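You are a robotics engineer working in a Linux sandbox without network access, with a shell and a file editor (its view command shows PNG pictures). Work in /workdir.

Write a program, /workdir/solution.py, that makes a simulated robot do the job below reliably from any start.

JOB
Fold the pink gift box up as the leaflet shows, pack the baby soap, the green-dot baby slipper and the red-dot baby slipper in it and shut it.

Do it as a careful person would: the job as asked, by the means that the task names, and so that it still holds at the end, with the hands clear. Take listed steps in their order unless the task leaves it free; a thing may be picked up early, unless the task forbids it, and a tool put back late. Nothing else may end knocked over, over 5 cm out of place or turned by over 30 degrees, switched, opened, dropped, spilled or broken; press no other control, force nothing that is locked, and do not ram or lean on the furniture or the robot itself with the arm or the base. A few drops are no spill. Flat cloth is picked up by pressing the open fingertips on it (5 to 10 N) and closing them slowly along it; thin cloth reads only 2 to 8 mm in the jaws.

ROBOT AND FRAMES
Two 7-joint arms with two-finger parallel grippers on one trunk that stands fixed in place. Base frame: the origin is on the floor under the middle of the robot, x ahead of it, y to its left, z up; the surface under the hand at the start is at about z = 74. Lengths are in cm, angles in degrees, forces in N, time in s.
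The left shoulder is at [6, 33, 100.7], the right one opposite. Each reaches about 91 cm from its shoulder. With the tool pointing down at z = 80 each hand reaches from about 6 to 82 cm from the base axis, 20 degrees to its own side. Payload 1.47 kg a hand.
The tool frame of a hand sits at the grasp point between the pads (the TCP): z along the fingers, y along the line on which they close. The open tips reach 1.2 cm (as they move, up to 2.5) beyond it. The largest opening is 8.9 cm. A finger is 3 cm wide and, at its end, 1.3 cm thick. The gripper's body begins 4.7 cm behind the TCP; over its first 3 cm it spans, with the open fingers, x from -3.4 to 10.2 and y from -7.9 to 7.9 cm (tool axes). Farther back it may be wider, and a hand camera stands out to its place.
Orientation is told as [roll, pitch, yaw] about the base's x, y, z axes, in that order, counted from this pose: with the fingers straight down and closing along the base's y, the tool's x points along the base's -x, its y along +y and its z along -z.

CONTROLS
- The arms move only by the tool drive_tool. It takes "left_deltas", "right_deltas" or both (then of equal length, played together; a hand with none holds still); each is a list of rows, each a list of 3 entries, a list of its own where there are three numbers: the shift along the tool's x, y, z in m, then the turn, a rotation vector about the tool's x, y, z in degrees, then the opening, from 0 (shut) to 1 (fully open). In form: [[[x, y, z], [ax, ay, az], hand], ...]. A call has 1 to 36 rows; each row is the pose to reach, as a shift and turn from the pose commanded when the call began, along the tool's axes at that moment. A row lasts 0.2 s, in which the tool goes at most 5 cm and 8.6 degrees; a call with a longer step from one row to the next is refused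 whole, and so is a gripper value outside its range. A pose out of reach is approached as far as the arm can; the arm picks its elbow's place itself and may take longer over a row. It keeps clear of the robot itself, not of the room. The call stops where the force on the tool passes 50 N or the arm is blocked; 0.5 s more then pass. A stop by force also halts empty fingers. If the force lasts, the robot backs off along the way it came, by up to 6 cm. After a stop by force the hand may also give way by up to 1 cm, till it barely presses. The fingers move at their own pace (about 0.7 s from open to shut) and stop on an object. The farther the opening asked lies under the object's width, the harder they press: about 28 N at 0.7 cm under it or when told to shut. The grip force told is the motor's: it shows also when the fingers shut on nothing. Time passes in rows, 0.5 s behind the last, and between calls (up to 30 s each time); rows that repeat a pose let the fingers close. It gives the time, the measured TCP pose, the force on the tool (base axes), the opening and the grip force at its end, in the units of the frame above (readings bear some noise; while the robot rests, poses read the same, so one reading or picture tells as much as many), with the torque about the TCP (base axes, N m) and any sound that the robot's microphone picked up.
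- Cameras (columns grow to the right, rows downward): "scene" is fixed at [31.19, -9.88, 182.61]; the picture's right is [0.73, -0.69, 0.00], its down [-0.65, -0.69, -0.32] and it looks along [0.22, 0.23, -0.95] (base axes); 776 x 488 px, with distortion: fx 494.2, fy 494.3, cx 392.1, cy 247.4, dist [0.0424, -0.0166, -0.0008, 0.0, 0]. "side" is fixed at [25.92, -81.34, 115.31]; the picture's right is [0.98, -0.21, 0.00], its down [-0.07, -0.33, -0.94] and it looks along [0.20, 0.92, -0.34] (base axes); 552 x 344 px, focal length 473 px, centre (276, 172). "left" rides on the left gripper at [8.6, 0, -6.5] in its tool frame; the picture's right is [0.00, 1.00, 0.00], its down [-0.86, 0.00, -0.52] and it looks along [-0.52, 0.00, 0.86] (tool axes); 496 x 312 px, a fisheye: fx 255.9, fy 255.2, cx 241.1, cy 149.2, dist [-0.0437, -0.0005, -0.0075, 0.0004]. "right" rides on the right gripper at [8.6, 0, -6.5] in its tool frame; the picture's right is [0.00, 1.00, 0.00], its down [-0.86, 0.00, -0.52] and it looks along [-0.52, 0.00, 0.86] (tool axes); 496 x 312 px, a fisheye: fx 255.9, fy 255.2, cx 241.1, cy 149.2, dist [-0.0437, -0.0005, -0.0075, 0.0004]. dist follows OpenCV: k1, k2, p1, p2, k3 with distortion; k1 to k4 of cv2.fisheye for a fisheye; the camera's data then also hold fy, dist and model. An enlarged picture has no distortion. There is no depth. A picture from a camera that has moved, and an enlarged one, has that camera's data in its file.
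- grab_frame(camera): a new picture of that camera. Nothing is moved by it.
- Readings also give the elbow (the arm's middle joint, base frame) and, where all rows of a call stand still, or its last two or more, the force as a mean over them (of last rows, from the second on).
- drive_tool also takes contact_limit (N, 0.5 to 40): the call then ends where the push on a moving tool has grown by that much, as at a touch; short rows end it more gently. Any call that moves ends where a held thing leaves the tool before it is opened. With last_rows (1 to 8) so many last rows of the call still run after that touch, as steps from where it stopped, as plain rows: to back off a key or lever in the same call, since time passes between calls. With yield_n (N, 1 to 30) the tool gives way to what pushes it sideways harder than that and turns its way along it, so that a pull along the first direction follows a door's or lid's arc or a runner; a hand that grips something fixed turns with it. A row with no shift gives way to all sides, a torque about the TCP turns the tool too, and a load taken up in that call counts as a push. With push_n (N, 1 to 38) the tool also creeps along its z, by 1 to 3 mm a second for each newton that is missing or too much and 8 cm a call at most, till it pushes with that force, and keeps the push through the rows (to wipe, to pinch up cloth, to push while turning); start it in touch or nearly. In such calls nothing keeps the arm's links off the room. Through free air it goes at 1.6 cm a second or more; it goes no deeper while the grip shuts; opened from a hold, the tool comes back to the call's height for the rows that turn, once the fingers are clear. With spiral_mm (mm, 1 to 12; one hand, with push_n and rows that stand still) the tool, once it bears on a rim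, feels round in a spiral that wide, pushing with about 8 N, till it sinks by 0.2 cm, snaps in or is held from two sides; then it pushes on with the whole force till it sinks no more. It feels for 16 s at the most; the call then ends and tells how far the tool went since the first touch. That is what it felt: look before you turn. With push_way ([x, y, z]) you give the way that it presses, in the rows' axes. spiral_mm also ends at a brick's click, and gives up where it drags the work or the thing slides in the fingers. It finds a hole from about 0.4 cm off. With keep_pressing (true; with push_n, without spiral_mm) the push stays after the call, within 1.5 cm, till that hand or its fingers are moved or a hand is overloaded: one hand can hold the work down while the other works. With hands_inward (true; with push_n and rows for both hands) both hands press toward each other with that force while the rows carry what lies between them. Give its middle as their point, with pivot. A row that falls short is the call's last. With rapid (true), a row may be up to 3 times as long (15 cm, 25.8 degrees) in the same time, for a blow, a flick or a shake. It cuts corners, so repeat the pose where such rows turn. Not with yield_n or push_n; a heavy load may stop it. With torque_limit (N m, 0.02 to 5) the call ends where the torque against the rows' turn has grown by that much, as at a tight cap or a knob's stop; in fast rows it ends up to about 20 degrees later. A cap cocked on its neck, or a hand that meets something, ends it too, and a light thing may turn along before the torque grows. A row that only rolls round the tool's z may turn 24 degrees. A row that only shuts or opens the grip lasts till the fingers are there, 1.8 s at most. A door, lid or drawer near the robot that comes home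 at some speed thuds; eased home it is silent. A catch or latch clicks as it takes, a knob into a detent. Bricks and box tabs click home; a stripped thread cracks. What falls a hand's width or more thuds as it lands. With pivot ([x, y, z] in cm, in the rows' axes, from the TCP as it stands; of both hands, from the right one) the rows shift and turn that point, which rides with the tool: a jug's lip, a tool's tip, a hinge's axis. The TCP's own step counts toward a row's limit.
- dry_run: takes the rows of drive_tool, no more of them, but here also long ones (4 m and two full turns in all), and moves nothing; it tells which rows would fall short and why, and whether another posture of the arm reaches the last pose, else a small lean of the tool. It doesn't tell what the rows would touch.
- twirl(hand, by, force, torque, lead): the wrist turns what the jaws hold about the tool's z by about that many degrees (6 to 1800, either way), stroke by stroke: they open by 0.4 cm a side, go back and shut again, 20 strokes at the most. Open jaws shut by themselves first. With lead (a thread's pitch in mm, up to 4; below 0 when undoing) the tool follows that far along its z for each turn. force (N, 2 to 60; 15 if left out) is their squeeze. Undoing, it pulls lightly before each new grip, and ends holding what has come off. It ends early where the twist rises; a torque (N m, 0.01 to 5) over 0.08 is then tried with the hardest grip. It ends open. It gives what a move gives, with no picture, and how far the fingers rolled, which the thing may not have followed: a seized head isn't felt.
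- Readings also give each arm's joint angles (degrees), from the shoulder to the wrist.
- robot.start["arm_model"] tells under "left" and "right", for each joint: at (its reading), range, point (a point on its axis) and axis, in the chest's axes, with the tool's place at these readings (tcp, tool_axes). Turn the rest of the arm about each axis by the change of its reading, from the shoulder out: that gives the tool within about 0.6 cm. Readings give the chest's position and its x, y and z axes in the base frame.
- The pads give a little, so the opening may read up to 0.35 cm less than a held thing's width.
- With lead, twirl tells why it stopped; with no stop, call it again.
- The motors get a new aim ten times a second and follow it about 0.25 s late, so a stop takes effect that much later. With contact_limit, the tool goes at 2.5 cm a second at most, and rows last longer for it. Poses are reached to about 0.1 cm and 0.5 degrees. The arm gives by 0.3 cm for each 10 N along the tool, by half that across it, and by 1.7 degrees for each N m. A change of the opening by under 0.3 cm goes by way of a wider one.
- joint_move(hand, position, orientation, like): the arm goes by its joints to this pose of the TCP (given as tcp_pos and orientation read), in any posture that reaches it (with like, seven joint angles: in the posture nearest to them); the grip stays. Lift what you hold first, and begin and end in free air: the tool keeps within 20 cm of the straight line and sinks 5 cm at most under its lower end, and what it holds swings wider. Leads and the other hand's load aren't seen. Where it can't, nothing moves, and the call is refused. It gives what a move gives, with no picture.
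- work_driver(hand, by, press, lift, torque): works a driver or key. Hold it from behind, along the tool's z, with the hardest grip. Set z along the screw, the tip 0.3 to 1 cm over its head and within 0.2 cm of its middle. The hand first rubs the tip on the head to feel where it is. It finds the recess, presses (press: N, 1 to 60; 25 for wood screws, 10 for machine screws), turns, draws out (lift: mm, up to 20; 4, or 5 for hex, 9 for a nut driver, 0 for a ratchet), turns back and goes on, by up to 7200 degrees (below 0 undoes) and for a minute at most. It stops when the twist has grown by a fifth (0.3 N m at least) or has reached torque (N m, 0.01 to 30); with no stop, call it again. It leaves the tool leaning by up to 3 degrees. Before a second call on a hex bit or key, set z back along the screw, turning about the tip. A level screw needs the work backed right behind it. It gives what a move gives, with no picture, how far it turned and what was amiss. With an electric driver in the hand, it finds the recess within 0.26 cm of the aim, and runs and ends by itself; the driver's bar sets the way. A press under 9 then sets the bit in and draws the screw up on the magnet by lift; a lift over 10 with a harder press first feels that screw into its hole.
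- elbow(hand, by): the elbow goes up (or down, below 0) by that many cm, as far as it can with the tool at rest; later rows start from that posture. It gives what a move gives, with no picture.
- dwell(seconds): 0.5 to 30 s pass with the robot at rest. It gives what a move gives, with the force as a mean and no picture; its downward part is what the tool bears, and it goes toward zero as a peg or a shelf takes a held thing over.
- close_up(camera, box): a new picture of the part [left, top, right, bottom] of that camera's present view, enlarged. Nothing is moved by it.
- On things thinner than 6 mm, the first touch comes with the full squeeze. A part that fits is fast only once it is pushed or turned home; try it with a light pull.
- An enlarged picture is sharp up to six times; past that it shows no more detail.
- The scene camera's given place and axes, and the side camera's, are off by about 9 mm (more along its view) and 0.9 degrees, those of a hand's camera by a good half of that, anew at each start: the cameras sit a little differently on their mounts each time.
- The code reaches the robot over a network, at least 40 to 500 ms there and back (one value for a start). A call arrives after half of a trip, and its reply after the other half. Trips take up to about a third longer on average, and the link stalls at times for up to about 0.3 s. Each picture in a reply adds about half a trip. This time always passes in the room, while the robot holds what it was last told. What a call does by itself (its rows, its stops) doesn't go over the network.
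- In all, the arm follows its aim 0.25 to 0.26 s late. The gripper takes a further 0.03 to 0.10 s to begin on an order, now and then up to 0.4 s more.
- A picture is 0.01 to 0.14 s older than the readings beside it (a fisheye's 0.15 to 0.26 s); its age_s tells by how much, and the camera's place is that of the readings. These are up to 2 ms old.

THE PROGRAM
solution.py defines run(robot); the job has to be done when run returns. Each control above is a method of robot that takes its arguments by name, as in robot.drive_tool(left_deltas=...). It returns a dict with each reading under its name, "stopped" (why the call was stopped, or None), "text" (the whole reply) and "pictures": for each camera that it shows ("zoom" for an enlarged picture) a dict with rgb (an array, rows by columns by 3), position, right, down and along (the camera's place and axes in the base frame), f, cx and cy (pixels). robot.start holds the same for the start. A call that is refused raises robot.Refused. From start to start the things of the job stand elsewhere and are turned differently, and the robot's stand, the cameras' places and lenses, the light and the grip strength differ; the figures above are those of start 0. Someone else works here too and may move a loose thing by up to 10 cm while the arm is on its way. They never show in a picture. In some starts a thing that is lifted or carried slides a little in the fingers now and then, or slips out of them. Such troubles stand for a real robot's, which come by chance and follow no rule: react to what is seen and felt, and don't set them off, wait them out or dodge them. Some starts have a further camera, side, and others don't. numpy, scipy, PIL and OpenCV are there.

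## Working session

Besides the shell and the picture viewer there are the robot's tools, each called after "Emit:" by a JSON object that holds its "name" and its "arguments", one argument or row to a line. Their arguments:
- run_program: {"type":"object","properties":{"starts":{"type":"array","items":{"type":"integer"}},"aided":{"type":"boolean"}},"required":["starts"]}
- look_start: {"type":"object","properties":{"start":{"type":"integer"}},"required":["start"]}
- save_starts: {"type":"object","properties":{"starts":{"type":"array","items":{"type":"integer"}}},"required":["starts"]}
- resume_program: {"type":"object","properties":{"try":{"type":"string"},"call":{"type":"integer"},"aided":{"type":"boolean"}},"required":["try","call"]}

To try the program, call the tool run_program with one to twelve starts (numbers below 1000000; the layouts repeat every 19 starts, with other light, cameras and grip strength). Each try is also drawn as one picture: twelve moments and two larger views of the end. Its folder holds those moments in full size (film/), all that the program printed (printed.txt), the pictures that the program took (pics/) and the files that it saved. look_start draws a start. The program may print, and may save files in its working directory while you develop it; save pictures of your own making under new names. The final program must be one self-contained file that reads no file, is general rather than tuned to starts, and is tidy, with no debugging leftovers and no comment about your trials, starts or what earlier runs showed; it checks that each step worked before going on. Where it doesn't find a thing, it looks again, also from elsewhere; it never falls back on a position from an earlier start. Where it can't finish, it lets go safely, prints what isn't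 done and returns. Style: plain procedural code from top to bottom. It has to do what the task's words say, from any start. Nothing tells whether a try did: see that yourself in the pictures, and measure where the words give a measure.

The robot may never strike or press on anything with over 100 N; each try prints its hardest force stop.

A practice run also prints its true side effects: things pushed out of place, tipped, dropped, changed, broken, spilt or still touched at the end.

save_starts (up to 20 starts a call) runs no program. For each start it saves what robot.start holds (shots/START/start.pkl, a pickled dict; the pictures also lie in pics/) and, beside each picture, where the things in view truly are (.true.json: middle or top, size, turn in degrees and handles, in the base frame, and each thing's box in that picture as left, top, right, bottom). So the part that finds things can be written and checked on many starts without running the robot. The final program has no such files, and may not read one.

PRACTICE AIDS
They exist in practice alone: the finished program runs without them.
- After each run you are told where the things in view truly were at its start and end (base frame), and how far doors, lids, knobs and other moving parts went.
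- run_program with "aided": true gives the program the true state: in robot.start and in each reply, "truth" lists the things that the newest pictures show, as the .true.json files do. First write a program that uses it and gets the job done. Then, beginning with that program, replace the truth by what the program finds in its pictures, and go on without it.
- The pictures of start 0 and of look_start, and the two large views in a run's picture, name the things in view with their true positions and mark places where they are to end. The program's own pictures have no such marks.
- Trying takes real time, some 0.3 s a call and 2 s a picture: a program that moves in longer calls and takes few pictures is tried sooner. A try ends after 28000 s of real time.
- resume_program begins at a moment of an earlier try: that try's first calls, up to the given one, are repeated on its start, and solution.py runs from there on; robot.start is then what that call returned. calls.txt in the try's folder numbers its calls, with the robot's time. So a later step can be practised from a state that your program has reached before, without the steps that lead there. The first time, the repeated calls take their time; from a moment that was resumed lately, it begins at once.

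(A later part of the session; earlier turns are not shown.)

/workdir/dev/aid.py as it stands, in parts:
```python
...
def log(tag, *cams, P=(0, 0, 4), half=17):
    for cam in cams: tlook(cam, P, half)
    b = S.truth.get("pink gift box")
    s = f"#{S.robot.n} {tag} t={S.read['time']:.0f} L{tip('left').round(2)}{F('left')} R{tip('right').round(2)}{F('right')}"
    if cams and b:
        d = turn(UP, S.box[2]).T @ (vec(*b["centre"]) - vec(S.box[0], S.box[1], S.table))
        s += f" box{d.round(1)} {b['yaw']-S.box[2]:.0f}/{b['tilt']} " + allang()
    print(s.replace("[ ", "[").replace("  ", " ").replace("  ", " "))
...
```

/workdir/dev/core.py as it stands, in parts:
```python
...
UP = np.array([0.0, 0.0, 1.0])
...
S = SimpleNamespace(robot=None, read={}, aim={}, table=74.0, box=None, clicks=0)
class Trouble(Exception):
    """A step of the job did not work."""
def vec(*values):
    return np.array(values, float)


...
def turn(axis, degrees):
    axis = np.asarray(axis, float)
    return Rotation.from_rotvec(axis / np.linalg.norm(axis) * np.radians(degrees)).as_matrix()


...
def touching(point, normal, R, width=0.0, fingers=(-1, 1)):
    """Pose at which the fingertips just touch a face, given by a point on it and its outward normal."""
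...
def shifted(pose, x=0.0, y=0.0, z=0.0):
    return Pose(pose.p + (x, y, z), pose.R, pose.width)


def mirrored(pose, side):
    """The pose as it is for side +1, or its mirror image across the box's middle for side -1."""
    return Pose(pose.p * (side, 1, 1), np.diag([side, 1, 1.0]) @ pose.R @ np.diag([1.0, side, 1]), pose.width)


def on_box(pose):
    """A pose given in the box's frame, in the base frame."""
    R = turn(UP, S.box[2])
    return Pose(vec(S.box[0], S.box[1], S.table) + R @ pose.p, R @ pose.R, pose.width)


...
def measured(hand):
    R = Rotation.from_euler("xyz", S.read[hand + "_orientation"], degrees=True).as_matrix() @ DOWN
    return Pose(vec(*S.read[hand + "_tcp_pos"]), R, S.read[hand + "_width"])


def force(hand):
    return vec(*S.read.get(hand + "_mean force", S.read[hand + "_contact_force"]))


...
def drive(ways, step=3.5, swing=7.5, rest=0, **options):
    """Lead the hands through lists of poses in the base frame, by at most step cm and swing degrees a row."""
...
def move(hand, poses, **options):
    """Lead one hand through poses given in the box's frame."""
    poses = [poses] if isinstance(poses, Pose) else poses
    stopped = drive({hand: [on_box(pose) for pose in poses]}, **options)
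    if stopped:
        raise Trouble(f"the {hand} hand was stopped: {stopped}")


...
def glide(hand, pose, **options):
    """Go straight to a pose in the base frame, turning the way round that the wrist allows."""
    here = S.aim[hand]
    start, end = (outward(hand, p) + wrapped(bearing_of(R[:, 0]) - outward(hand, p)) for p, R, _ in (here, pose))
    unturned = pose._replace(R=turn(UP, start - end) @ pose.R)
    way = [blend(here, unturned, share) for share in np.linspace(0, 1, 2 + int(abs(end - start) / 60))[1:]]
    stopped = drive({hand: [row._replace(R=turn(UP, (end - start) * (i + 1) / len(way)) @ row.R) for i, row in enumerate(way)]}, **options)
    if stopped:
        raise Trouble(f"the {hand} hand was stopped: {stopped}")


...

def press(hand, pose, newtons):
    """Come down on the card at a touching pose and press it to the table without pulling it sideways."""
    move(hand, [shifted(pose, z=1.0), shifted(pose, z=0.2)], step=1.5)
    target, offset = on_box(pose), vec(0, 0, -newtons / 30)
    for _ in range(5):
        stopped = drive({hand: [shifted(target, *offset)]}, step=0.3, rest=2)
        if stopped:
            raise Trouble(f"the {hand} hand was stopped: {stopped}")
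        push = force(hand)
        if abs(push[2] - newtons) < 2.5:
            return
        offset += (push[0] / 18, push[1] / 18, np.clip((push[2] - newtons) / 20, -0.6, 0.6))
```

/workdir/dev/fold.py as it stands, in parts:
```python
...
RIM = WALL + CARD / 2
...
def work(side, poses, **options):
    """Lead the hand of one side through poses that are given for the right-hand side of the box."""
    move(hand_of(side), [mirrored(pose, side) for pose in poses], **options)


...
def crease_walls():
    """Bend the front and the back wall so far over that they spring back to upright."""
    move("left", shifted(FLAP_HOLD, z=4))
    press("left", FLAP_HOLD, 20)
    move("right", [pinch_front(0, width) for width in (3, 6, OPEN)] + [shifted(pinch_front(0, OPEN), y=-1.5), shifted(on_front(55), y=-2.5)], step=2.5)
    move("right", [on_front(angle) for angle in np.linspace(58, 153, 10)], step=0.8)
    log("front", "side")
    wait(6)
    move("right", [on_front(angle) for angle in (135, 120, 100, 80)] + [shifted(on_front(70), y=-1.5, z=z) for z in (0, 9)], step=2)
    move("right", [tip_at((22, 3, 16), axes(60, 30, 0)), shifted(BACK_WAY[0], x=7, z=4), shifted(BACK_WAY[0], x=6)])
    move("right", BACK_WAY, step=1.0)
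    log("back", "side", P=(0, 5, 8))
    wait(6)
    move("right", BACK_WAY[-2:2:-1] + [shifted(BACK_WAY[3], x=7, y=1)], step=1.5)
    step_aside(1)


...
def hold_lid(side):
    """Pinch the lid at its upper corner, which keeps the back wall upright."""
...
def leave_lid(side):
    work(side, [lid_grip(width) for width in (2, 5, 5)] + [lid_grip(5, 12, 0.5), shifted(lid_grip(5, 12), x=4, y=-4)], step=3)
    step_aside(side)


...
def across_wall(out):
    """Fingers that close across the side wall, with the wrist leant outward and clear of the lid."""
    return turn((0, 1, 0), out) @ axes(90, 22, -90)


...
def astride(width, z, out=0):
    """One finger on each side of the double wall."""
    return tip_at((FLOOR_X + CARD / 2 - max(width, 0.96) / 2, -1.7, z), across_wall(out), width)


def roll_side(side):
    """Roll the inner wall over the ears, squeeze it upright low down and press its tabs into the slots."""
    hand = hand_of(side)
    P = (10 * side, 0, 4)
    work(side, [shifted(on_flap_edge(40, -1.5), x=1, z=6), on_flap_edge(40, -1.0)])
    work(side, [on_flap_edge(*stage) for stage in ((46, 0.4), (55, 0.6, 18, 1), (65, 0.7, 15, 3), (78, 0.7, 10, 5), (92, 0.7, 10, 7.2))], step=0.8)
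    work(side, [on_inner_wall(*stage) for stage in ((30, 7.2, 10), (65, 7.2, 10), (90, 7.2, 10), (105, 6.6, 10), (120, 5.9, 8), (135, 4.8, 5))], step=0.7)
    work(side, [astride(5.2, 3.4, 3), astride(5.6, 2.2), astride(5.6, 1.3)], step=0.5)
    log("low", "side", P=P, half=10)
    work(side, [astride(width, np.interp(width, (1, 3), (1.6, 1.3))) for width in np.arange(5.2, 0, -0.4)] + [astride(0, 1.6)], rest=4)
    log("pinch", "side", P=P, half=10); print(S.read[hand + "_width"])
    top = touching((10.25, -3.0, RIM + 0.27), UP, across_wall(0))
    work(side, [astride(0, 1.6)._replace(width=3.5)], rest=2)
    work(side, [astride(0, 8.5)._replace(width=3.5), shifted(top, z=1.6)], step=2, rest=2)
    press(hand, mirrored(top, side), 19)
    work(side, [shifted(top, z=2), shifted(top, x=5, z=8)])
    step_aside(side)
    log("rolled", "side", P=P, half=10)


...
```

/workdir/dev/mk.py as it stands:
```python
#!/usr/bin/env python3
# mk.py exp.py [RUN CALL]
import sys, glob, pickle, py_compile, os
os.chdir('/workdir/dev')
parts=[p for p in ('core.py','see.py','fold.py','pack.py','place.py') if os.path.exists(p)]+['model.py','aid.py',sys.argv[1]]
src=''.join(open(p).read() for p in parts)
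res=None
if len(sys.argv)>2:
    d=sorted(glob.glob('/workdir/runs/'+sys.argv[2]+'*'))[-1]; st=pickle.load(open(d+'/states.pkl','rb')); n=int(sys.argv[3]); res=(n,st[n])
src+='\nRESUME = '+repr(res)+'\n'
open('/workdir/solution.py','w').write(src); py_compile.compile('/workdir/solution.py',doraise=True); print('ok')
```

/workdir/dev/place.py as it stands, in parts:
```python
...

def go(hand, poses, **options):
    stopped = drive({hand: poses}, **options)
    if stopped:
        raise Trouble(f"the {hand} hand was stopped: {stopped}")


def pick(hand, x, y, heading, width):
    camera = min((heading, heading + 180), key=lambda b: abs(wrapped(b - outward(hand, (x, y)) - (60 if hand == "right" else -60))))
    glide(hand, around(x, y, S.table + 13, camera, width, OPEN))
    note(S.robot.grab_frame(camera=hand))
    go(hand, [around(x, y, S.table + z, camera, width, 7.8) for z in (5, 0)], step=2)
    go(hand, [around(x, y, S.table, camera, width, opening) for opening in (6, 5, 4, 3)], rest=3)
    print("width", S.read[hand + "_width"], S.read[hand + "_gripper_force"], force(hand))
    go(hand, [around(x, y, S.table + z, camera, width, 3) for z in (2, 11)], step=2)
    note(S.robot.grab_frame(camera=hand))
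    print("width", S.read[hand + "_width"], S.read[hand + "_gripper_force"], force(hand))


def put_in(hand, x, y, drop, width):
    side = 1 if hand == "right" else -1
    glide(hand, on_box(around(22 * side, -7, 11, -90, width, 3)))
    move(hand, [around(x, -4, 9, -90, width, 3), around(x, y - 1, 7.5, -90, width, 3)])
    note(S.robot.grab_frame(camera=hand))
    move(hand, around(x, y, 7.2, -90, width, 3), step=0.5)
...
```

View /workdir/v.png

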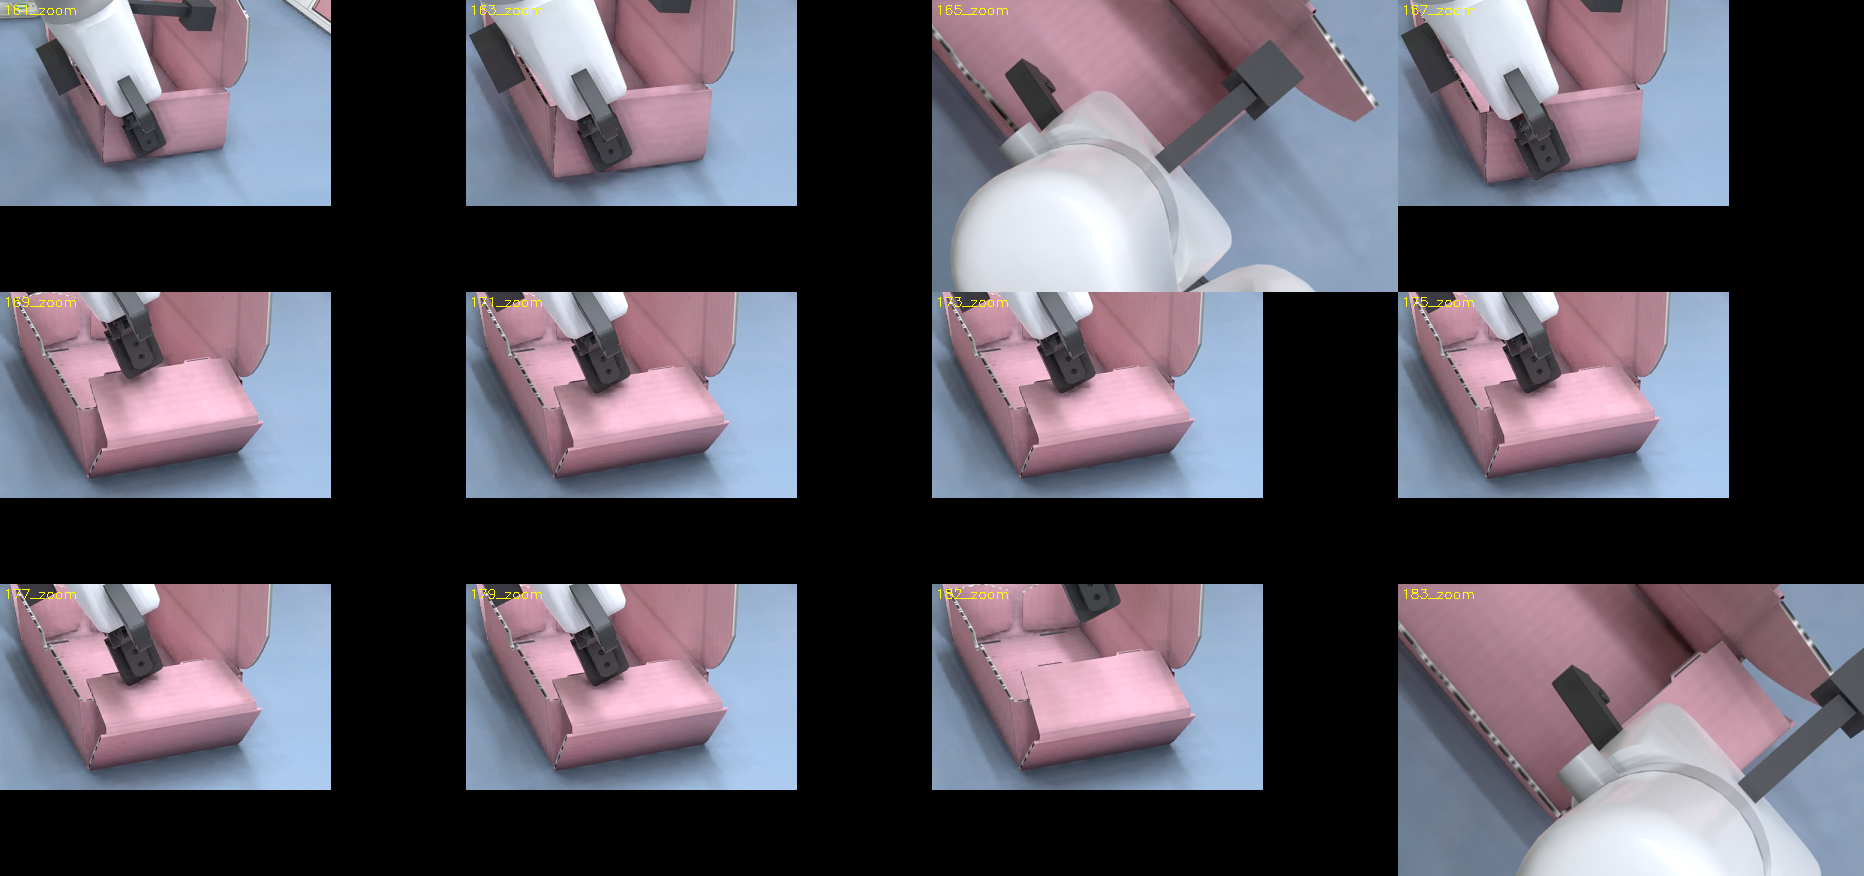

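```bash
cd /workdir; for r in 050 051 052 053; do echo == $r; cat runs/${r}_start10/printed.txt | sed -e 's/L\[[^]]*\]\[[^]]*\] //' -e 's/back=.*Rbear/Rbear/' | cut -c1-170; sed -n '/^def main/,/^RESUME/p' runs/${r}_start10/solution.py | grep -v ^RESUME | cut -c1-200; done
```

```text
== 050
#75 pre0.20 t=202 R[23.57 0.09 0.4 ][2.5 0.6 0.4]
#76 pre0.32 t=204 R[23.56 0.09 0.4 ][2.3 0.3 0.2]
#77 pre0.47 t=205 R[23.46 0.11 0.35][3.5 0.3 0.4]
#81 raised t=214 R[11.17 0.93 9.81][1.7 0.5 0.2] box[-0.1 -0. 0.1] 0/0 Rbear=91 Rfear=90 Rinner=7 Rwing=1 Router=90 Rtop=9
#84 flap rest t=223 R[24.09 0.34 15.08][-0.1 -0.6 -0.1] box[0. 0. 0.1] 0/0 Rbear=91 Rfear=87 Rinner=1 Rwing=1 Router=90 Rtop=1
#89 handover t=236 R[3.5 -6.08 2.98][0.7 -0.7 3.7] box[-0.1 0.1 0.2] 0/0 Rbear=82 Rfear=87 Rinner=1 Rwing=1 Router=48 Rtop=1
#92 ear t=245 R[3.52 -6.08 2.92][0. 0.7 4.6] box[-0. 0.1 0.2] 0/0 Rbear=82 Rfear=87 Rinner=1 Rwing=1 Router=47 Rtop=1
#95 ear rest t=254 R[3.5 -6.12 2.88][1.4 0. 4.7] box[0. 0. 0.2] 0/0 Rbear=82 Rfear=87 Rinner=1 Rwing=1 Router=47 Rtop=1
#98 ear t=266 R[3.54 -6.17 2.85][2. -1.4 3.8] box[0. 0. 0.2] 0/0 Rbear=82 Rfear=87 Rinner=1 Rwing=1 Router=47 Rtop=1
#101 ear rest t=274 R[3.54 -6.12 2.84][-0. 0.3 2.3] box[0. 0. 0.2] 0/0 Rbear=82 Rfear=87 Rinner=1 Rwing=1 Router=47 Rtop=1
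#104 pre0.20 t=285 R[3.98 -6.08 3.8 ][0.4 -0.1 0.1]
#105 pre0.55 t=286 R[4.09 -6.12 3.75][3.1 0.3 0. ]
#108 raised t=295 R[3.42 -6.14 2.83][1.3 -0.1 3.1] box[-0.1 0.1 0.2] -1/0 Rbear=82 Rfear=86 Rinner=1 Rwing=1 Router=47 Rtop=1
#111 flap rest t=303 R[3.41 -6.17 2.82][1.7 0.1 3. ] box[-0.1 -0. 0.2] 0/0 Rbear=82 Rfear=86 Rinner=1 Rwing=1 Router=47 Rtop=1
#115 lid t=315 R[3.39 -6.19 2.81][0.3 -0.6 2.5] box[-0.1 -0. 0.1] 0/0 Rbear=86 Rfear=86 Rinner=1 Rwing=1 Router=47 Rtop=1
0.28 [0.15, 0.0, 0.03]
#119 ready t=319 R[21.93 -2.98 15.99][-0.2 -0.1 0.8] box[-0.1 -0. 0.2] 0/0 Rbear=86 Rfear=86 Rinner=1 Rwing=1 Router=47 Rtop=1
def main():
    true_box()
    move("left", [shifted(S_left(), z=0.2)._replace(width=5)], rest=4)
    move("left", front_grip(-1, 5), rest=1)
    move("left", [front_grip(-1, w) for w in (3, 1.5, 0)], rest=3)
    move("left", front_grip(-1, 0, -0.2), rest=2)
    raise_side(1)
    leave_front(-1)
    hold_front(1)
    log("handover", "side")
    fold_ears(-1)
    raise_side(-1)
    hold_lid(-1)
    log("lid", "side", P=(0, 0, 10)); print(S.read["left_width"], S.read["left_ft_torque"])
    leave_front(1)
    log("ready", "side", "scene", P=(0, 0, 10))
def S_left(): return mirrored(tip_at((6, -FLOOR_Y, 3.0), axes(0, 20, 0), 0), -1)

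== 051
#124 30 t=330 R[12.89 0.63 10.52][1.8 0.3 -0.1] box[-0.3 -0.1 0.2] 0/0 Rbear=90 Rfear=90 Rinner=11 Rwing=1 Router=90 Rtop=15
#126 65 t=334 R[10.54 0.76 8.82][1.6 -0. 1.6] box[-0.3 -0. 0.1] 0/0 Rbear=90 Rfear=90 Rinner=13 Rwing=1 Router=90 Rtop=46
#128 90 t=336 R[9.72 0.73 7.09][1.2 0.3 1.4] box[-0.3 -0. 0.1] 0/0 Rbear=90 Rfear=90 Rinner=13 Rwing=1 Router=90 Rtop=71
#130 105 t=339 R[9.45 0.79 5.85][0.6 0.5 2.7] box[-0.3 -0. 0.1] 0/0 Rbear=90 Rfear=90 Rinner=17 Rwing=1 Router=90 Rtop=85
#132 120 t=341 R[9.4 0.68 4.87][-0.3 0.8 2.2] box[-0.3 -0. 0.1] 0/0 Rbear=90 Rfear=90 Rinner=23 Rwing=1 Router=89 Rtop=94
#134 135 t=343 R[9.26 0.67 4.04][-0.9 0.1 2.2] box[-0.3 -0. 0.1] 0/0 Rbear=90 Rfear=90 Rinner=34 Rwing=1 Router=90 Rtop=98
#136 150 t=345 R[9.57 0.68 3.26][-0.9 -0.3 2.1] box[-0.3 -0. 0.1] 0/0 Rbear=90 Rfear=90 Rinner=52 Rwing=1 Router=90 Rtop=98
#138 162 t=347 R[9.71 0.53 2.87][-3. 1.1 3.2] box[-0.3 -0. 0.1] 0/0 Rbear=90 Rfear=90 Rinner=62 Rwing=1 Router=89 Rtop=98
#140 172 t=350 R[9.72 0.42 2.84][-6. 3.8 9.9] box[-0.2 -0.1 0.1] 0/0 Rbear=90 Rfear=89 Rinner=67 Rwing=1 Router=89 Rtop=95
#142 shut t=352 R[9.82 0.3 2.87][-6.2 8.7 18.1] box[-0.2 -0.2 0.1] 0/0 Rbear=90 Rfear=89 Rinner=75 Rwing=1 Router=89 Rtop=89
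2.12 22.8
#144 open t=357 R[9.97 -0.06 3.5 ][-0.2 0.1 0.8] box[-0.2 -0.1 0.2] 0/0 Rbear=89 Rfear=89 Rinner=61 Rwing=1 Router=86 Rtop=76
#148 away t=359 R[10.47 -4.78 11.27][1. 0.3 0. ] box[-0.2 -0.2 0.2] 0/0 Rbear=86 Rfear=83 Rinner=45 Rwing=1 Router=52 Rtop=57
def main():
    P = (10, 0, 4)
    move("right", [shifted(on_flap_edge(40, -1.5, 18, 15), x=1, z=6), on_flap_edge(40, -1.0, 18, 15)])
    move("right", [on_flap_edge(*s) for s in ((46, 0.4, 18, 18), (55, 0.6, 18, 26, 1), (65, 0.7, 15, 33, 3), (78, 0.7, 10, 33, 5), (92, 0.7, 10, 33, 7.2))], step=0.8)
    for s in ((30, 7.2, 10), (65, 7.2, 10), (90, 7.2, 10), (105, 6.6, 10), (120, 5.9, 8), (135, 4.8, 5), (150, 3.6, 2), (162, 2.6, 0), (172, 1.8, 0)):
        move("right", on_inner_wall(*s), step=0.7, rest=2)
        log(f"{s[0]}", "side", P=P, half=10)
    last = on_inner_wall(180, 0.96, 0)
    move("right", last._replace(width=0), step=0.7, rest=4)
    log("shut", "side", P=P, half=10); print(S.read["right_width"], S.read["right_gripper_force"])
    move("right", last._replace(width=7), rest=4)
    log("open", "side", P=P, half=10)
    move("right", shifted(last._replace(width=7), y=-4, z=9))
    log("away", "side", "scene", P=P, half=10)

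== 052
#137 low t=347 R[8.17 -2.01 1.33][-2.5 0.6 0.2] box[-0.2 -0. 0.2] 0/0 Rbear=90 Rfear=89 Rinner=36 Rwing=1 Router=89 Rtop=98
#139 4 t=350 R[8.82 -1.84 1.33][-2.7 0.3 -1.4] box[-0.2 0.1 0.3] 1/1 Rbear=90 Rfear=89 Rinner=52 Rwing=1 Router=89 Rtop=98
4.05 1.6
#141 3 t=353 R[9.34 -1.86 1.41][-2.2 0.2 -0.3] box[-0.2 0.1 0.2] 1/1 Rbear=90 Rfear=89 Rinner=61 Rwing=1 Router=89 Rtop=98
3.04 0.9
#143 2.2 t=355 R[9.66 -1.87 1.46][-3.3 0.8 0. ] box[-0.1 0.1 0.3] 1/1 Rbear=90 Rfear=89 Rinner=74 Rwing=1 Router=89 Rtop=90
2.49 8.6
#145 1.4 t=358 R[10.13 -1.91 1.54][-3.3 0.7 0. ] box[-0.1 -0. 0.2] 1/0 Rbear=90 Rfear=90 Rinner=99 Rwing=1 Router=89 Rtop=73
1.69 8.1
#147 0 t=360 R[10.44 -1.92 1.5 ][-1.6 -0.7 0.2] box[-0.1 -0. 0.2] 1/0 Rbear=90 Rfear=90 Rinner=109 Rwing=1 Router=90 Rtop=71
0.93 24.3
#149 down t=362 R[10.45 -1.9 1.43][-0.4 -1. 9.6] box[-0.1 0.1 0.1] 1/0 Rbear=90 Rfear=90 Rinner=108 Rwing=1 Router=90 Rtop=72
0.93 23.6
#151 open t=365 R[10. -1.96 1.23][0.2 0.2 -0.1] box[-0.2 -0. 0.2] 0/0 Rbear=90 Rfear=90 Rinner=101 Rwing=1 Router=90 Rtop=78
def main():
    P = (10, 0, 4)
    def at(w, z, y=-2.0, lean=20, out=0, dx=0.0):
        return tip_at((10.97 - max(w, 0.96) / 2 + dx, y, z), side_axes(out, lean), w)
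    move("right", [at(5.2, 3.4, -0.5, 28, 3), at(5.4, 2.2, -1.5, 23), at(5.4, 1.3)], step=0.5, rest=2)
    log("low", "side", P=P, half=10)
    for w, z in ((4, 1.3), (3, 1.35), (2.2, 1.45), (1.4, 1.55), (0, 1.6)):
        move("right", at(w, z), step=0.3, rest=3)
        log(f"{w}", "side", P=P, half=10); print(S.read["right_width"], S.read["right_gripper_force"])
    move("right", at(0, 1.0), step=0.3, rest=3)
    log("down", "side", P=P, half=10); print(S.read["right_width"], S.read["right_gripper_force"])
    move("right", [at(2, 1.3, dx=0.5), at(4, 1.3, dx=1)], rest=4)
    log("open", "side", P=P, half=10)

== 053
#154 above t=368 R[10.2 -1.46 8.03][-0.3 0.1 0.1] box[-0.2 -0. 0.2] 0/0 Rbear=90 Rfear=90 Rinner=100 Rwing=1 Router=90 Rtop=79
#156 6.9 t=371 R[10.19 -1.54 6.99][-0.5 -0.3 0.2] box[-0.2 -0. 0.2] 0/0 Rbear=90 Rfear=90 Rinner=100 Rwing=1 Router=90 Rtop=80
  !! heard click, click
#158 6.6 t=373 R[10.14 -1.53 6.91][0.5 -0.8 5.1] box[-0.2 -0. 0.1] 0/0 Rbear=90 Rfear=90 Rinner=98 Rwing=1 Router=90 Rtop=81
#160 6.3 t=375 R[10. -1.53 6.89][1.3 -1.4 10.7] box[-0.2 -0. 0.1] 0/0 Rbear=90 Rfear=90 Rinner=98 Rwing=1 Router=90 Rtop=81
#162 6.0 t=378 R[9.97 -1.5 6.84][0.9 -1.2 15.6] box[-0.2 -0. 0.1] 0/0 Rbear=90 Rfear=90 Rinner=93 Rwing=1 Router=90 Rtop=86
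#164 5.6 t=380 R[9.98 -1.52 6.74][2.9 -4.8 22. ] box[-0.2 -0. 0.1] 0/0 Rbear=90 Rfear=90 Rinner=87 Rwing=1 Router=90 Rtop=94
time: 379.8
left_tcp_pos: [52.33, 14.01, 90.85]
left_orientation: [0.5, -50.0, -95.2]
left_contact_force: [-0.1, -2.3, 6.8]
left_mean force: [0.18, -1.42, 7.28]
left_ft_torque: [-0.02, 0.0, 0.03]
left_width: 0.26
left_gripper_force: 24.8
left_joint angles: [19.7, 13.2, -17.4, 120.7, 61.1, 67.3, 51.5]
left_elbow: [17.65, 30.53, 128.04]
right_tcp_pos: [42.26, -3.94, 83.07]
right_orientation: [-0.1, 20.2, 174.9]
right_contact_force: [-5.0, -2.2, 21.6]
right_mean force: [-5.04, -2.52, 21.96]
right_ft_torque: [-0.08, 0.25, 0.02]
right_width: 0.02
right_gripper_force: 22.2
right_joint angles: [43.3, 26.0, 9.8, 108.3, 145.9, -39.6, -97.8]
right_elbow: [17.97, -20.55, 124.5]
right joints allow a turn about the tool's z of: [300.0, -100.0]
chest position: [-0.06, -0.02, 100.71]
chest axes: [[1.0, 0.0, 0.0005], [0.0, 1.0, 0.0001], [-0.0005, -0.0001, 1.0]]
#166 up t=382 R[10.16 -1.51 8.93][-0.1 -0.5 0.1] box[-0.2 -0. 0.2] 0/0 Rbear=90 Rfear=90 Rinner=87 Rwing=1 Router=90 Rtop=93
#170 later t=388 R[10.15 -1.52 8.92][0. -0. -0.] box[-0.2 -0. 0.2] 0/0 Rbear=90 Rfear=90 Rinner=87 Rwing=1 Router=90 Rtop=93
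def main():
    P = (10, 0, 4)
    def at(w, z, y=-2.0, lean=20, out=0, dx=0.0):
        return tip_at((10.97 - max(w, 0.96) / 2 + dx, y, z), side_axes(out, lean), w)
    move("right", [at(4, 8, -2, dx=1), at(0, 8, -1.5, dx=-0.3)], rest=3)
    log("above", "side", P=P, half=10)
    for z in (6.9, 6.6, 6.3, 6.0, 5.6):
        move("right", at(0, z, -1.5, dx=-0.3), step=0.3, rest=2)
        log(f"{z}", "side", P=P, half=10)
    print(S.read["text"])
    move("right", at(0, 9, -1.5, dx=-0.3), rest=2)
    log("up", "side", P=P, half=10)
    wait(5)
    log("later", "side", "scene", P=P, half=10)
```

```bash
cd /workdir/dev; cat > e13.py <<'EOF'


def main():
    side = 1; hand = "right"; P = (10, 0, 4)
    for z in (1.0, 0.6, 0.3, 0.0, -0.3):
        work(side, [astride(0, z)], step=0.3, rest=2)
        log(f"z{z}", "side", P=P, half=8); print(S.read[hand + "_width"], S.read[hand + "_gripper_force"], S.read[hand + "_ft_torque"])
        if force(hand)[2] > 33: break
    work(side, [astride(0, 1.3)], step=0.3, rest=2)
    work(side, [astride(0, 1.3)._replace(width=3.5)], rest=2)
    log("open", "side", P=P, half=8)
EOF
./mk.py e13.py 057 125
```

```text
ok
```

Emit:
{"name": "resume_program", "arguments": {
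  "try": "057_start10",
  "call": 125,
  "aided": true
}}

```text
start 10: the program ran to its end; ended at 363 s after 14 calls; force stops 0; side effects: gift lid is still touched; gift left dust is still touched; picture: runs/060_start10/film.png
truly, at the start (base frame, cm): pink gift box middle [45.3, 6.1, 74.1], turned -95.0 degrees; baby soap middle [54.7, 40.9, 75.2], turned -145.0 degrees; pink gift box inside top [45.7, 6.1, 74.3], turned -95.0 degrees; green-dot baby slipper middle [39.3, 36.2, 75.6], turned -107.0 degrees; red-dot baby slipper middle [48.8, -22.9, 75.6], turned -85.0 degrees; pink gift box left inner wall middle [47.1, 26.7, 74.1], turned to 0.0 degrees (shut 90.0, open 0.0); pink gift box right outer wall middle [44.1, -7.7, 74.1], turned to 0.0 degrees (shut 90.0, open 0.0); pink gift box right wall top middle [43.7, -11.1, 74.1], turned to 0.0 degrees (shut 90.0, open 0.0); pink gift box left wall top middle [46.8, 23.3, 74.1], turned to 0.0 degrees (shut 90.0, open 0.0); pink gift box right inner wall middle [43.5, -14.4, 74.1], turned to 0.0 degrees (shut 90.0, open 0.0); pink gift box right back ear middle [53.1, -7.9, 74.1], turned to 0.0 degrees (shut 90.0, open 0.0); pink gift box left front ear middle [37.4, 20.1, 74.1], turned to -0.0 degrees (shut 90.0, open 0.0); pink gift box left outer wall middle [46.5, 20.0, 74.1], turned to 0.0 degrees (shut 90.0, open 0.0); pink gift box right front ear middle [35.1, -6.2, 74.1], turned to -0.0 degrees (shut 90.0, open 0.0); pink gift box back wall middle [54.5, 5.3, 74.1], turned to -0.0 degrees (shut 90.0, open 0.0); pink gift box right lid wing middle [62.5, -7.4, 74.1], turned to 0.0 degrees (shut 90.0, open 0.0)
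truly, at the end (base frame, cm): pink gift box middle [47.9, 6.9, 74.2], turned -90.0 degrees; baby soap middle [54.7, 40.9, 75.2], turned -145.0 degrees; pink gift box inside top [48.3, 6.9, 74.3], turned -90.0 degrees; green-dot baby slipper middle [39.3, 36.2, 75.6], turned -107.0 degrees; red-dot baby slipper middle [48.8, -22.9, 75.6], turned -85.0 degrees; pink gift box right front ear middle [44.1, -3.6, 77.4], turned to 89.5 degrees (shut 90.0, open 0.0); pink gift box right inner wall middle [47.9, -3.2, 77.5], turned to 104.3 degrees (shut 90.0, open 0.0); pink gift box right outer wall middle [47.9, -3.9, 77.3], turned to 89.7 degrees (shut 90.0, open 0.0); pink gift box right wall top middle [47.9, -3.6, 80.4], turned to 74.8 degrees (shut 90.0, open 0.0); pink gift box left lid wing middle [54.1, 18.8, 86.4], turned to 0.4 degrees (shut 90.0, open 0.0); pink gift box right back ear middle [51.2, -3.6, 77.1], turned to 89.6 degrees (shut 90.0, open 0.0); pink gift box lid middle [54.0, 6.9, 86.2], turned to 0.1 degrees (shut 90.0, open 0.0); pink gift box tuck flap middle [54.0, 6.9, 94.9], turned to -0.0 degrees (shut 90.0, open 0.0); pink gift box front wall middle [41.5, 7.0, 77.3], turned to 83.8 degrees (shut 90.0, open 0.0); pink gift box right lid wing middle [53.9, -5.1, 86.4], turned to 1.1 degrees (shut 90.0, open 0.0); pink gift box left inner wall middle [48.1, 24.3, 81.5], turned to 1.3 degrees (shut 90.0, open 0.0)
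truly, parts that move: pink gift box left inner wall turns from 90 (shut) to 0 (open) degrees: 0 at the start, 0 to 1.3 on the way, 1.3 at the end; pink gift box right outer wall turns from 90 (shut) to 0 (open) degrees: 0 at the start, 0 to 90 on the way, 89.7 at the end; pink gift box right wall top turns from 90 (shut) to 0 (open) degrees: 0 at the start, 0 to 75.8 on the way, 74.8 at the end; pink gift box left wall top turns from 90 (shut) to 0 (open) degrees: 0 at the start, 0 to 0 on the way, 0 at the end; pink gift box right inner wall turns from 90 (shut) to 0 (open) degrees: 0 at the start, 0 to 110.8 on the way, 104.3 at the end; pink gift box right back ear turns from 90 (shut) to 0 (open) degrees: 0 at the start, 0 to 89.6 on the way, 89.6 at the end; pink gift box left front ear turns from 90 (shut) to 0 (open) degrees: -0 at the start, -0 to -0 on the way, -0 at the end; pink gift box left outer wall turns from 90 (shut) to 0 (open) degrees: 0 at the start, 0 to 0 on the way, 0 at the end
#128 z1.0 t=348 L[-7.73 6.09 14.05][-1.3 -0.2 6.2] R[10.49 -1.71 1.38][4.2 -2.6 4.4] box[-0. -0.1 0.4] 0/2 back=89 front=84 Lbear=86 Lfear=84 Linner=1 Louter=47 Ltop=1 lid=1 Rbear=90 Rfear=90 Rinner=111 Rwing=1 Router=90 Rtop=69
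0.92 18.6 [-0.05, -0.25, -0.04]
#130 z0.6 t=351 L[-7.8 6.07 14.05][-2.6 -1.1 6.7] R[10.37 -1.65 1.06][4.5 -2.8 7. ] box[-0.1 0. 0.1] -1/0 back=89 front=84 Lbear=86 Lfear=84 Linner=1 Louter=47 Ltop=1 lid=-1 Rbear=90 Rfear=90 Rinner=111 Rwing=1 Router=90 Rtop=69
0.92 18.3 [-0.1, -0.24, -0.11]
#132 z0.3 t=353 L[-7.8 6.09 14.05][-2.6 -0.6 6.3] R[10.37 -1.64 1.06][6.8 -5.5 14.9] box[-0.1 0. 0.1] -1/0 back=89 front=84 Lbear=86 Lfear=84 Linner=1 Louter=47 Ltop=1 lid=-1 Rbear=90 Rfear=90 Rinner=111 Rwing=1 Router=90 Rtop=69
0.92 18.9 [-0.2, -0.15, -0.09]
#134 z0.0 t=355 L[-7.81 6.09 14.05][-2.8 -0.3 5.7] R[10.36 -1.63 1.05][7.1 -6.9 20.4] box[-0.1 0. 0.1] -1/0 back=89 front=84 Lbear=86 Lfear=84 Linner=1 Louter=47 Ltop=1 lid=-1 Rbear=90 Rfear=90 Rinner=110 Rwing=1 Router=90 Rtop=70
0.92 18.6 [-0.23, -0.09, -0.09]
#136 z-0.3 t=357 L[-7.81 6.09 14.05][-2.7 -0.2 5.5] R[10.37 -1.57 0.91][8.2 -7.8 24.4] box[-0.1 0. 0.1] -1/0 back=89 front=84 Lbear=86 Lfear=84 Linner=1 Louter=47 Ltop=1 lid=-1 Rbear=90 Rfear=90 Rinner=106 Rwing=1 Router=90 Rtop=74
0.92 18.8 [-0.24, -0.01, -0.11]
#139 open t=362 L[-7.6 6.1 14.08][-0.6 -0.4 6.3] R[10.41 -1.72 1.28][0.3 0.1 -0.3] box[0.1 -0.1 0.2] 0/0 back=89 front=84 Lbear=86 Lfear=84 Linner=1 Louter=47 Ltop=1 Rbear=90 Rfear=90 Rinner=104 Rwing=1 Router=90 Rtop=75
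```

```bash
cd /workdir/dev; cat > e13.py <<'EOF'


def main():
    side = 1; hand = "right"; P = (10, 0, 4)
    target, offset = S.aim[hand], vec(0, 0, -0.7)
    for i in range(9):
        drive({hand: [shifted(target, *offset)]}, step=0.3, rest=2)
        push = force(hand)
        log(f"z{offset[2]:.1f}", "side", P=P, half=8); print(S.read[hand + "_width"], S.read[hand + "_gripper_force"], S.read[hand + "_ft_torque"])
        if push[2] > 33: break
        offset += (push[0] / 18, push[1] / 18, -0.3)
    work(side, [astride(0, 1.0)], step=0.3, rest=2)
    work(side, [astride(0, 1.0)._replace(width=3.5)], rest=2)
    log("open", "side", P=P, half=8)
EOF
./mk.py e13.py 057 125
```

```text
ok
```

Emit:
{"name": "resume_program", "arguments": {
  "try": "057_start10",
  "call": 125,
  "aided": true
}}

```text
start 10: the program ran to its end; ended at 374 s after 22 calls; force stops 0; side effects: gift lid is still touched; gift left dust is still touched; picture: runs/061_start10/film.png
truly, at the start (base frame, cm): pink gift box middle [45.3, 6.1, 74.1], turned -95.0 degrees; baby soap middle [54.7, 40.9, 75.2], turned -145.0 degrees; pink gift box inside top [45.7, 6.1, 74.3], turned -95.0 degrees; green-dot baby slipper middle [39.3, 36.2, 75.6], turned -107.0 degrees; red-dot baby slipper middle [48.8, -22.9, 75.6], turned -85.0 degrees; pink gift box left inner wall middle [47.1, 26.7, 74.1], turned to 0.0 degrees (shut 90.0, open 0.0); pink gift box right outer wall middle [44.1, -7.7, 74.1], turned to 0.0 degrees (shut 90.0, open 0.0); pink gift box right wall top middle [43.7, -11.1, 74.1], turned to 0.0 degrees (shut 90.0, open 0.0); pink gift box left wall top middle [46.8, 23.3, 74.1], turned to 0.0 degrees (shut 90.0, open 0.0); pink gift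 box right inner wall middle [43.5, -14.4, 74.1], turned to 0.0 degrees (shut 90.0, open 0.0); pink gift box right back ear middle [53.1, -7.9, 74.1], turned to 0.0 degrees (shut 90.0, open 0.0); pink gift box left front ear middle [37.4, 20.1, 74.1], turned to -0.0 degrees (shut 90.0, open 0.0); pink gift box left outer wall middle [46.5, 20.0, 74.1], turned to 0.0 degrees (shut 90.0, open 0.0); pink gift box right front ear middle [35.1, -6.2, 74.1], turned to -0.0 degrees (shut 90.0, open 0.0); pink gift box back wall middle [54.5, 5.3, 74.1], turned to -0.0 degrees (shut 90.0, open 0.0); pink gift box right lid wing middle [62.5, -7.4, 74.1], turned to 0.0 degrees (shut 90.0, open 0.0)
truly, at the end (base frame, cm): pink gift box middle [47.9, 6.9, 74.2], turned -90.0 degrees; baby soap middle [54.7, 40.9, 75.2], turned -145.0 degrees; pink gift box inside top [48.3, 6.9, 74.3], turned -90.0 degrees; green-dot baby slipper middle [39.3, 36.2, 75.6], turned -107.0 degrees; red-dot baby slipper middle [48.8, -22.9, 75.6], turned -85.0 degrees; pink gift box right front ear middle [44.1, -3.6, 77.4], turned to 89.5 degrees (shut 90.0, open 0.0); pink gift box right inner wall middle [47.9, -3.3, 77.4], turned to 100.2 degrees (shut 90.0, open 0.0); pink gift box right outer wall middle [47.9, -4.0, 77.3], turned to 89.6 degrees (shut 90.0, open 0.0); pink gift box right wall top middle [47.9, -3.6, 80.4], turned to 79.0 degrees (shut 90.0, open 0.0); pink gift box left lid wing middle [54.1, 18.8, 86.4], turned to 0.3 degrees (shut 90.0, open 0.0); pink gift box right back ear middle [51.2, -3.7, 77.1], turned to 89.6 degrees (shut 90.0, open 0.0); pink gift box lid middle [54.0, 6.8, 86.2], turned to -0.1 degrees (shut 90.0, open 0.0); pink gift box tuck flap middle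 [54.0, 6.8, 94.9], turned to -0.0 degrees (shut 90.0, open 0.0); pink gift box front wall middle [41.5, 6.9, 77.2], turned to 83.8 degrees (shut 90.0, open 0.0); pink gift box right lid wing middle [53.9, -5.1, 86.4], turned to 1.1 degrees (shut 90.0, open 0.0); pink gift box left inner wall middle [48.1, 24.3, 81.5], turned to 1.3 degrees (shut 90.0, open 0.0)
truly, parts that move: pink gift box left inner wall turns from 90 (shut) to 0 (open) degrees: 0 at the start, 0 to 1.3 on the way, 1.3 at the end; pink gift box right outer wall turns from 90 (shut) to 0 (open) degrees: 0 at the start, 0 to 90 on the way, 89.6 at the end; pink gift box right wall top turns from 90 (shut) to 0 (open) degrees: 0 at the start, 0 to 80.2 on the way, 79 at the end; pink gift box left wall top turns from 90 (shut) to 0 (open) degrees: 0 at the start, 0 to 0 on the way, 0 at the end; pink gift box right inner wall turns from 90 (shut) to 0 (open) degrees: 0 at the start, 0 to 110.8 on the way, 100.2 at the end; pink gift box right back ear turns from 90 (shut) to 0 (open) degrees: 0 at the start, 0 to 89.6 on the way, 89.6 at the end; pink gift box left front ear turns from 90 (shut) to 0 (open) degrees: -0 at the start, -0 to -0 on the way, -0 at the end; pink gift box left outer wall turns from 90 (shut) to 0 (open) degrees: 0 at the start, 0 to 0 on the way, 0 at the end
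[10.47 -1.65 1.28][3.9 -3.2 4.9] box[-0.1 -0.1 0.3] 0/1 back=89 front=84 Lbear=86 Lfear=84 Linner=1 Louter=47 Ltop=1 Rbear=90 Rfear=90 Rinner=111 Rwing=1 Router=90 Rtop=69
0.92 18.6 [-0.06, -0.25, -0.03]
#130 z-1.0 t=351 L[-7.77 6.07 14.05][-2.3 -1.4 6.8] R[10.43 -1.64 1.07][2.5 -0.9 5.9] box[-0.1 0. 0.2] 0/0 back=89 front=84 Lbear=86 Lfear=84 Linner=1 Louter=47 Ltop=1 lid=-1 Rbear=90 Rfear=90 Rinner=111 Rwing=1 Router=90 Rtop=69
0.92 18.4 [-0.1, -0.33, -0.07]
#132 z-1.3 t=354 L[-7.77 6.08 14.05][-2.3 -1.1 6.4] R[10.42 -1.64 1.06][0.8 -0.3 11.4] box[-0.1 0. 0.1] 0/0 back=89 front=84 Lbear=86 Lfear=84 Linner=1 Louter=47 Ltop=1 lid=-1 Rbear=90 Rfear=90 Rinner=111 Rwing=1 Router=90 Rtop=69
0.92 18.7 [-0.18, -0.36, -0.08]
#134 z-1.6 t=356 L[-7.77 6.08 14.05][-1.9 -0.4 6.4] R[10.43 -1.65 1.05][0.8 -1.9 16.7] box[-0.1 0. 0.1] 0/0 back=89 front=84 Lbear=86 Lfear=84 Linner=1 Louter=47 Ltop=1 Rbear=90 Rfear=90 Rinner=110 Rwing=1 Router=90 Rtop=70
0.92 18.5 [-0.21, 0.09, -0.03]
#136 z-1.9 t=358 L[-7.77 6.08 14.05][-2. -0.9 6.4] R[10.42 -1.63 1.03][1.1 -0.5 19.6] box[-0.1 0. 0.1] 0/0 back=89 front=84 Lbear=86 Lfear=84 Linner=1 Louter=47 Ltop=1 Rbear=90 Rfear=90 Rinner=109 Rwing=1 Router=90 Rtop=71
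0.92 18.1 [-0.19, 0.04, -0.09]
#138 z-2.2 t=361 L[-7.77 6.08 14.05][-2. -0.5 6.4] R[10.44 -1.63 1. ][1.3 -1.3 24.4] box[-0.1 0. 0.1] 0/0 back=89 front=84 Lbear=86 Lfear=84 Linner=1 Louter=47 Ltop=1 Rbear=90 Rfear=90 Rinner=106 Rwing=1 Router=90 Rtop=74
0.92 18.3 [-0.26, -0.05, -0.08]
#140 z-2.5 t=363 L[-7.77 6.08 14.05][-1.6 -0.5 6. ] R[10.43 -1.6 0.84][3.3 -2.2 27.6] box[-0.1 0. 0.1] 0/0 back=89 front=84 Lbear=86 Lfear=84 Linner=1 Louter=47 Ltop=1 Rbear=90 Rfear=90 Rinner=100 Rwing=1 Router=90 Rtop=80
0.97 19.2 [-0.22, -0.13, -0.07]
  !! heard click, click
#142 z-2.8 t=366 L[-7.77 6.07 14.05][-1.5 -0.6 6.4] R[10.44 -1.6 0.82][0.4 0.7 30.8] box[-0.1 0. 0.1] 0/0 back=89 front=84 Lbear=86 Lfear=84 Linner=1 Louter=47 Ltop=1 Rbear=90 Rfear=90 Rinner=100 Rwing=1 Router=90 Rtop=80
0.97 19.6 [-0.3, 0.04, -0.11]
#144 z-3.1 t=368 L[-7.77 6.07 14.05][-1.9 -0.3 5.8] R[10.44 -1.59 0.8 ][2.9 -1.4 37.2] box[-0.1 0. 0.1] 0/0 back=89 front=84 Lbear=86 Lfear=84 Linner=1 Louter=47 Ltop=1 Rbear=90 Rfear=90 Rinner=100 Rwing=1 Router=90 Rtop=80
0.97 18.9 [-0.28, 0.01, -0.11]
#147 open t=373 L[-7.58 6.07 14.05][0.3 -0.6 6.8] R[10.57 -1.74 1.04][-0.1 0.3 -0.2] box[0.1 -0.1 0.2] 0/0 back=89 front=84 Lbear=86 Lfear=84 Linner=1 Louter=47 Ltop=1 Rbear=90 Rfear=90 Rinner=100 Rwing=1 Router=90 Rtop=79
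```

```bash
cd /workdir/dev; python3 - <<'EOF'
s=open('core.py').read()
i=s.index('def press(')
s=s[:i]+'''def go(hand, poses, **options):
    """Lead one hand through poses given in the base frame."""
    stopped = drive({hand: poses}, **options)
    if stopped:
        raise Trouble(f"the {hand} hand was stopped: {stopped}")


def bear_down(hand, newtons, first, until=lambda: False):
    """Press straight down from where the hand touches, without pulling sideways."""
    target = shifted(S.aim[hand], z=-first)
    for _ in range(9):
        go(hand, [target], step=0.3, rest=2)
        push = force(hand)
        if abs(push[2] - newtons) < 2.5 or until():
            return
        target = shifted(target, push[0] / 18, push[1] / 18, np.clip((push[2] - newtons) / 20, -0.5, 0.5))


def press(hand, pose, newtons):
    """Come down on the card at a touching pose and press it to the table."""
    move(hand, [shifted(pose, z=1.0), shifted(pose, z=0.2)], step=1.5)
    bear_down(hand, newtons, 0.2 + newtons / 30)
'''
s=s.replace('''    poses = [poses] if isinstance(poses, Pose) else poses
    stopped = drive({hand: [on_box(pose) for pose in poses]}, **options)
    if stopped:
        raise Trouble(f"the {hand} hand was stopped: {stopped}")
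''','''    go(hand, [on_box(pose) for pose in ([poses] if isinstance(poses, Pose) else poses)], **options)
''')
s=s.replace('''    stopped = drive({hand: [row._replace(R=turn(UP, (end - start) * (i + 1) / len(way)) @ row.R) for i, row in enumerate(way)]}, **options)
    if stopped:
        raise Trouble(f"the {hand} hand was stopped: {stopped}")
''','''    go(hand, [row._replace(R=turn(UP, (end - start) * (i + 1) / len(way)) @ row.R) for i, row in enumerate(way)], **options)
''')
open('core.py','w').write(s)
s=open('place.py').read()
i=s.index('def go('); j=s.index('def pick(')
open('place.py','w').write(s[:i]+s[j:])
s=open('fold.py').read()
i=s.index('    work(side, [astride(5.2, 3.4, 3)'); j=s.index('    work(side, [shifted(top, z=2)')
s=s[:i]+'''    work(side, [astride(5.2, 3.4, 3), astride(5.4, 2.6)], step=0.5)
    log("low", "side", P=P, half=10)
    work(side, [astride(width, np.interp(width, (1, 2.4, 3.6, 5.2), (1.85, 1.55, 1.75, 2.5))) for width in np.arange(5.2, 0, -0.4)] + [astride(0, 1.85)], rest=4)
    log("pinch", "side", P=P, half=10); print(S.read[hand + "_width"], S.read[hand + "_gripper_force"])
    clicks = S.clicks + 2
    bear_down(hand, 38, 1.0, lambda: S.clicks >= clicks)
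    log("drag", "side", P=P, half=10)
    top = touching((10.25, -3.0, RIM + 0.27), UP, across_wall(0))
    go(hand, [measured(hand)._replace(width=0)], step=0.6)
    work(side, [astride(0, 1.6)._replace(width=3.5)], rest=2)
    work(side, [astride(0, 8.5)._replace(width=3.5), shifted(top, z=1.6)], step=2, rest=2)
    press(hand, mirrored(top, side), 21)
'''+s[j:]
s=s.replace("np.linspace(58, 153, 10)","np.linspace(58, 157, 10)")
open('fold.py','w').write(s)
EOF
cat > e13.py <<'EOF'


def main():
    roll_side(1)
    hold_lid(1)
    leave_lid(-1)
    roll_side(-1)
    leave_lid(1)
    log("folded", "side", "scene", P=(0, 0, 10)); print(S.clicks)
EOF
./mk.py e13.py 057 118
```

```text
ok
```

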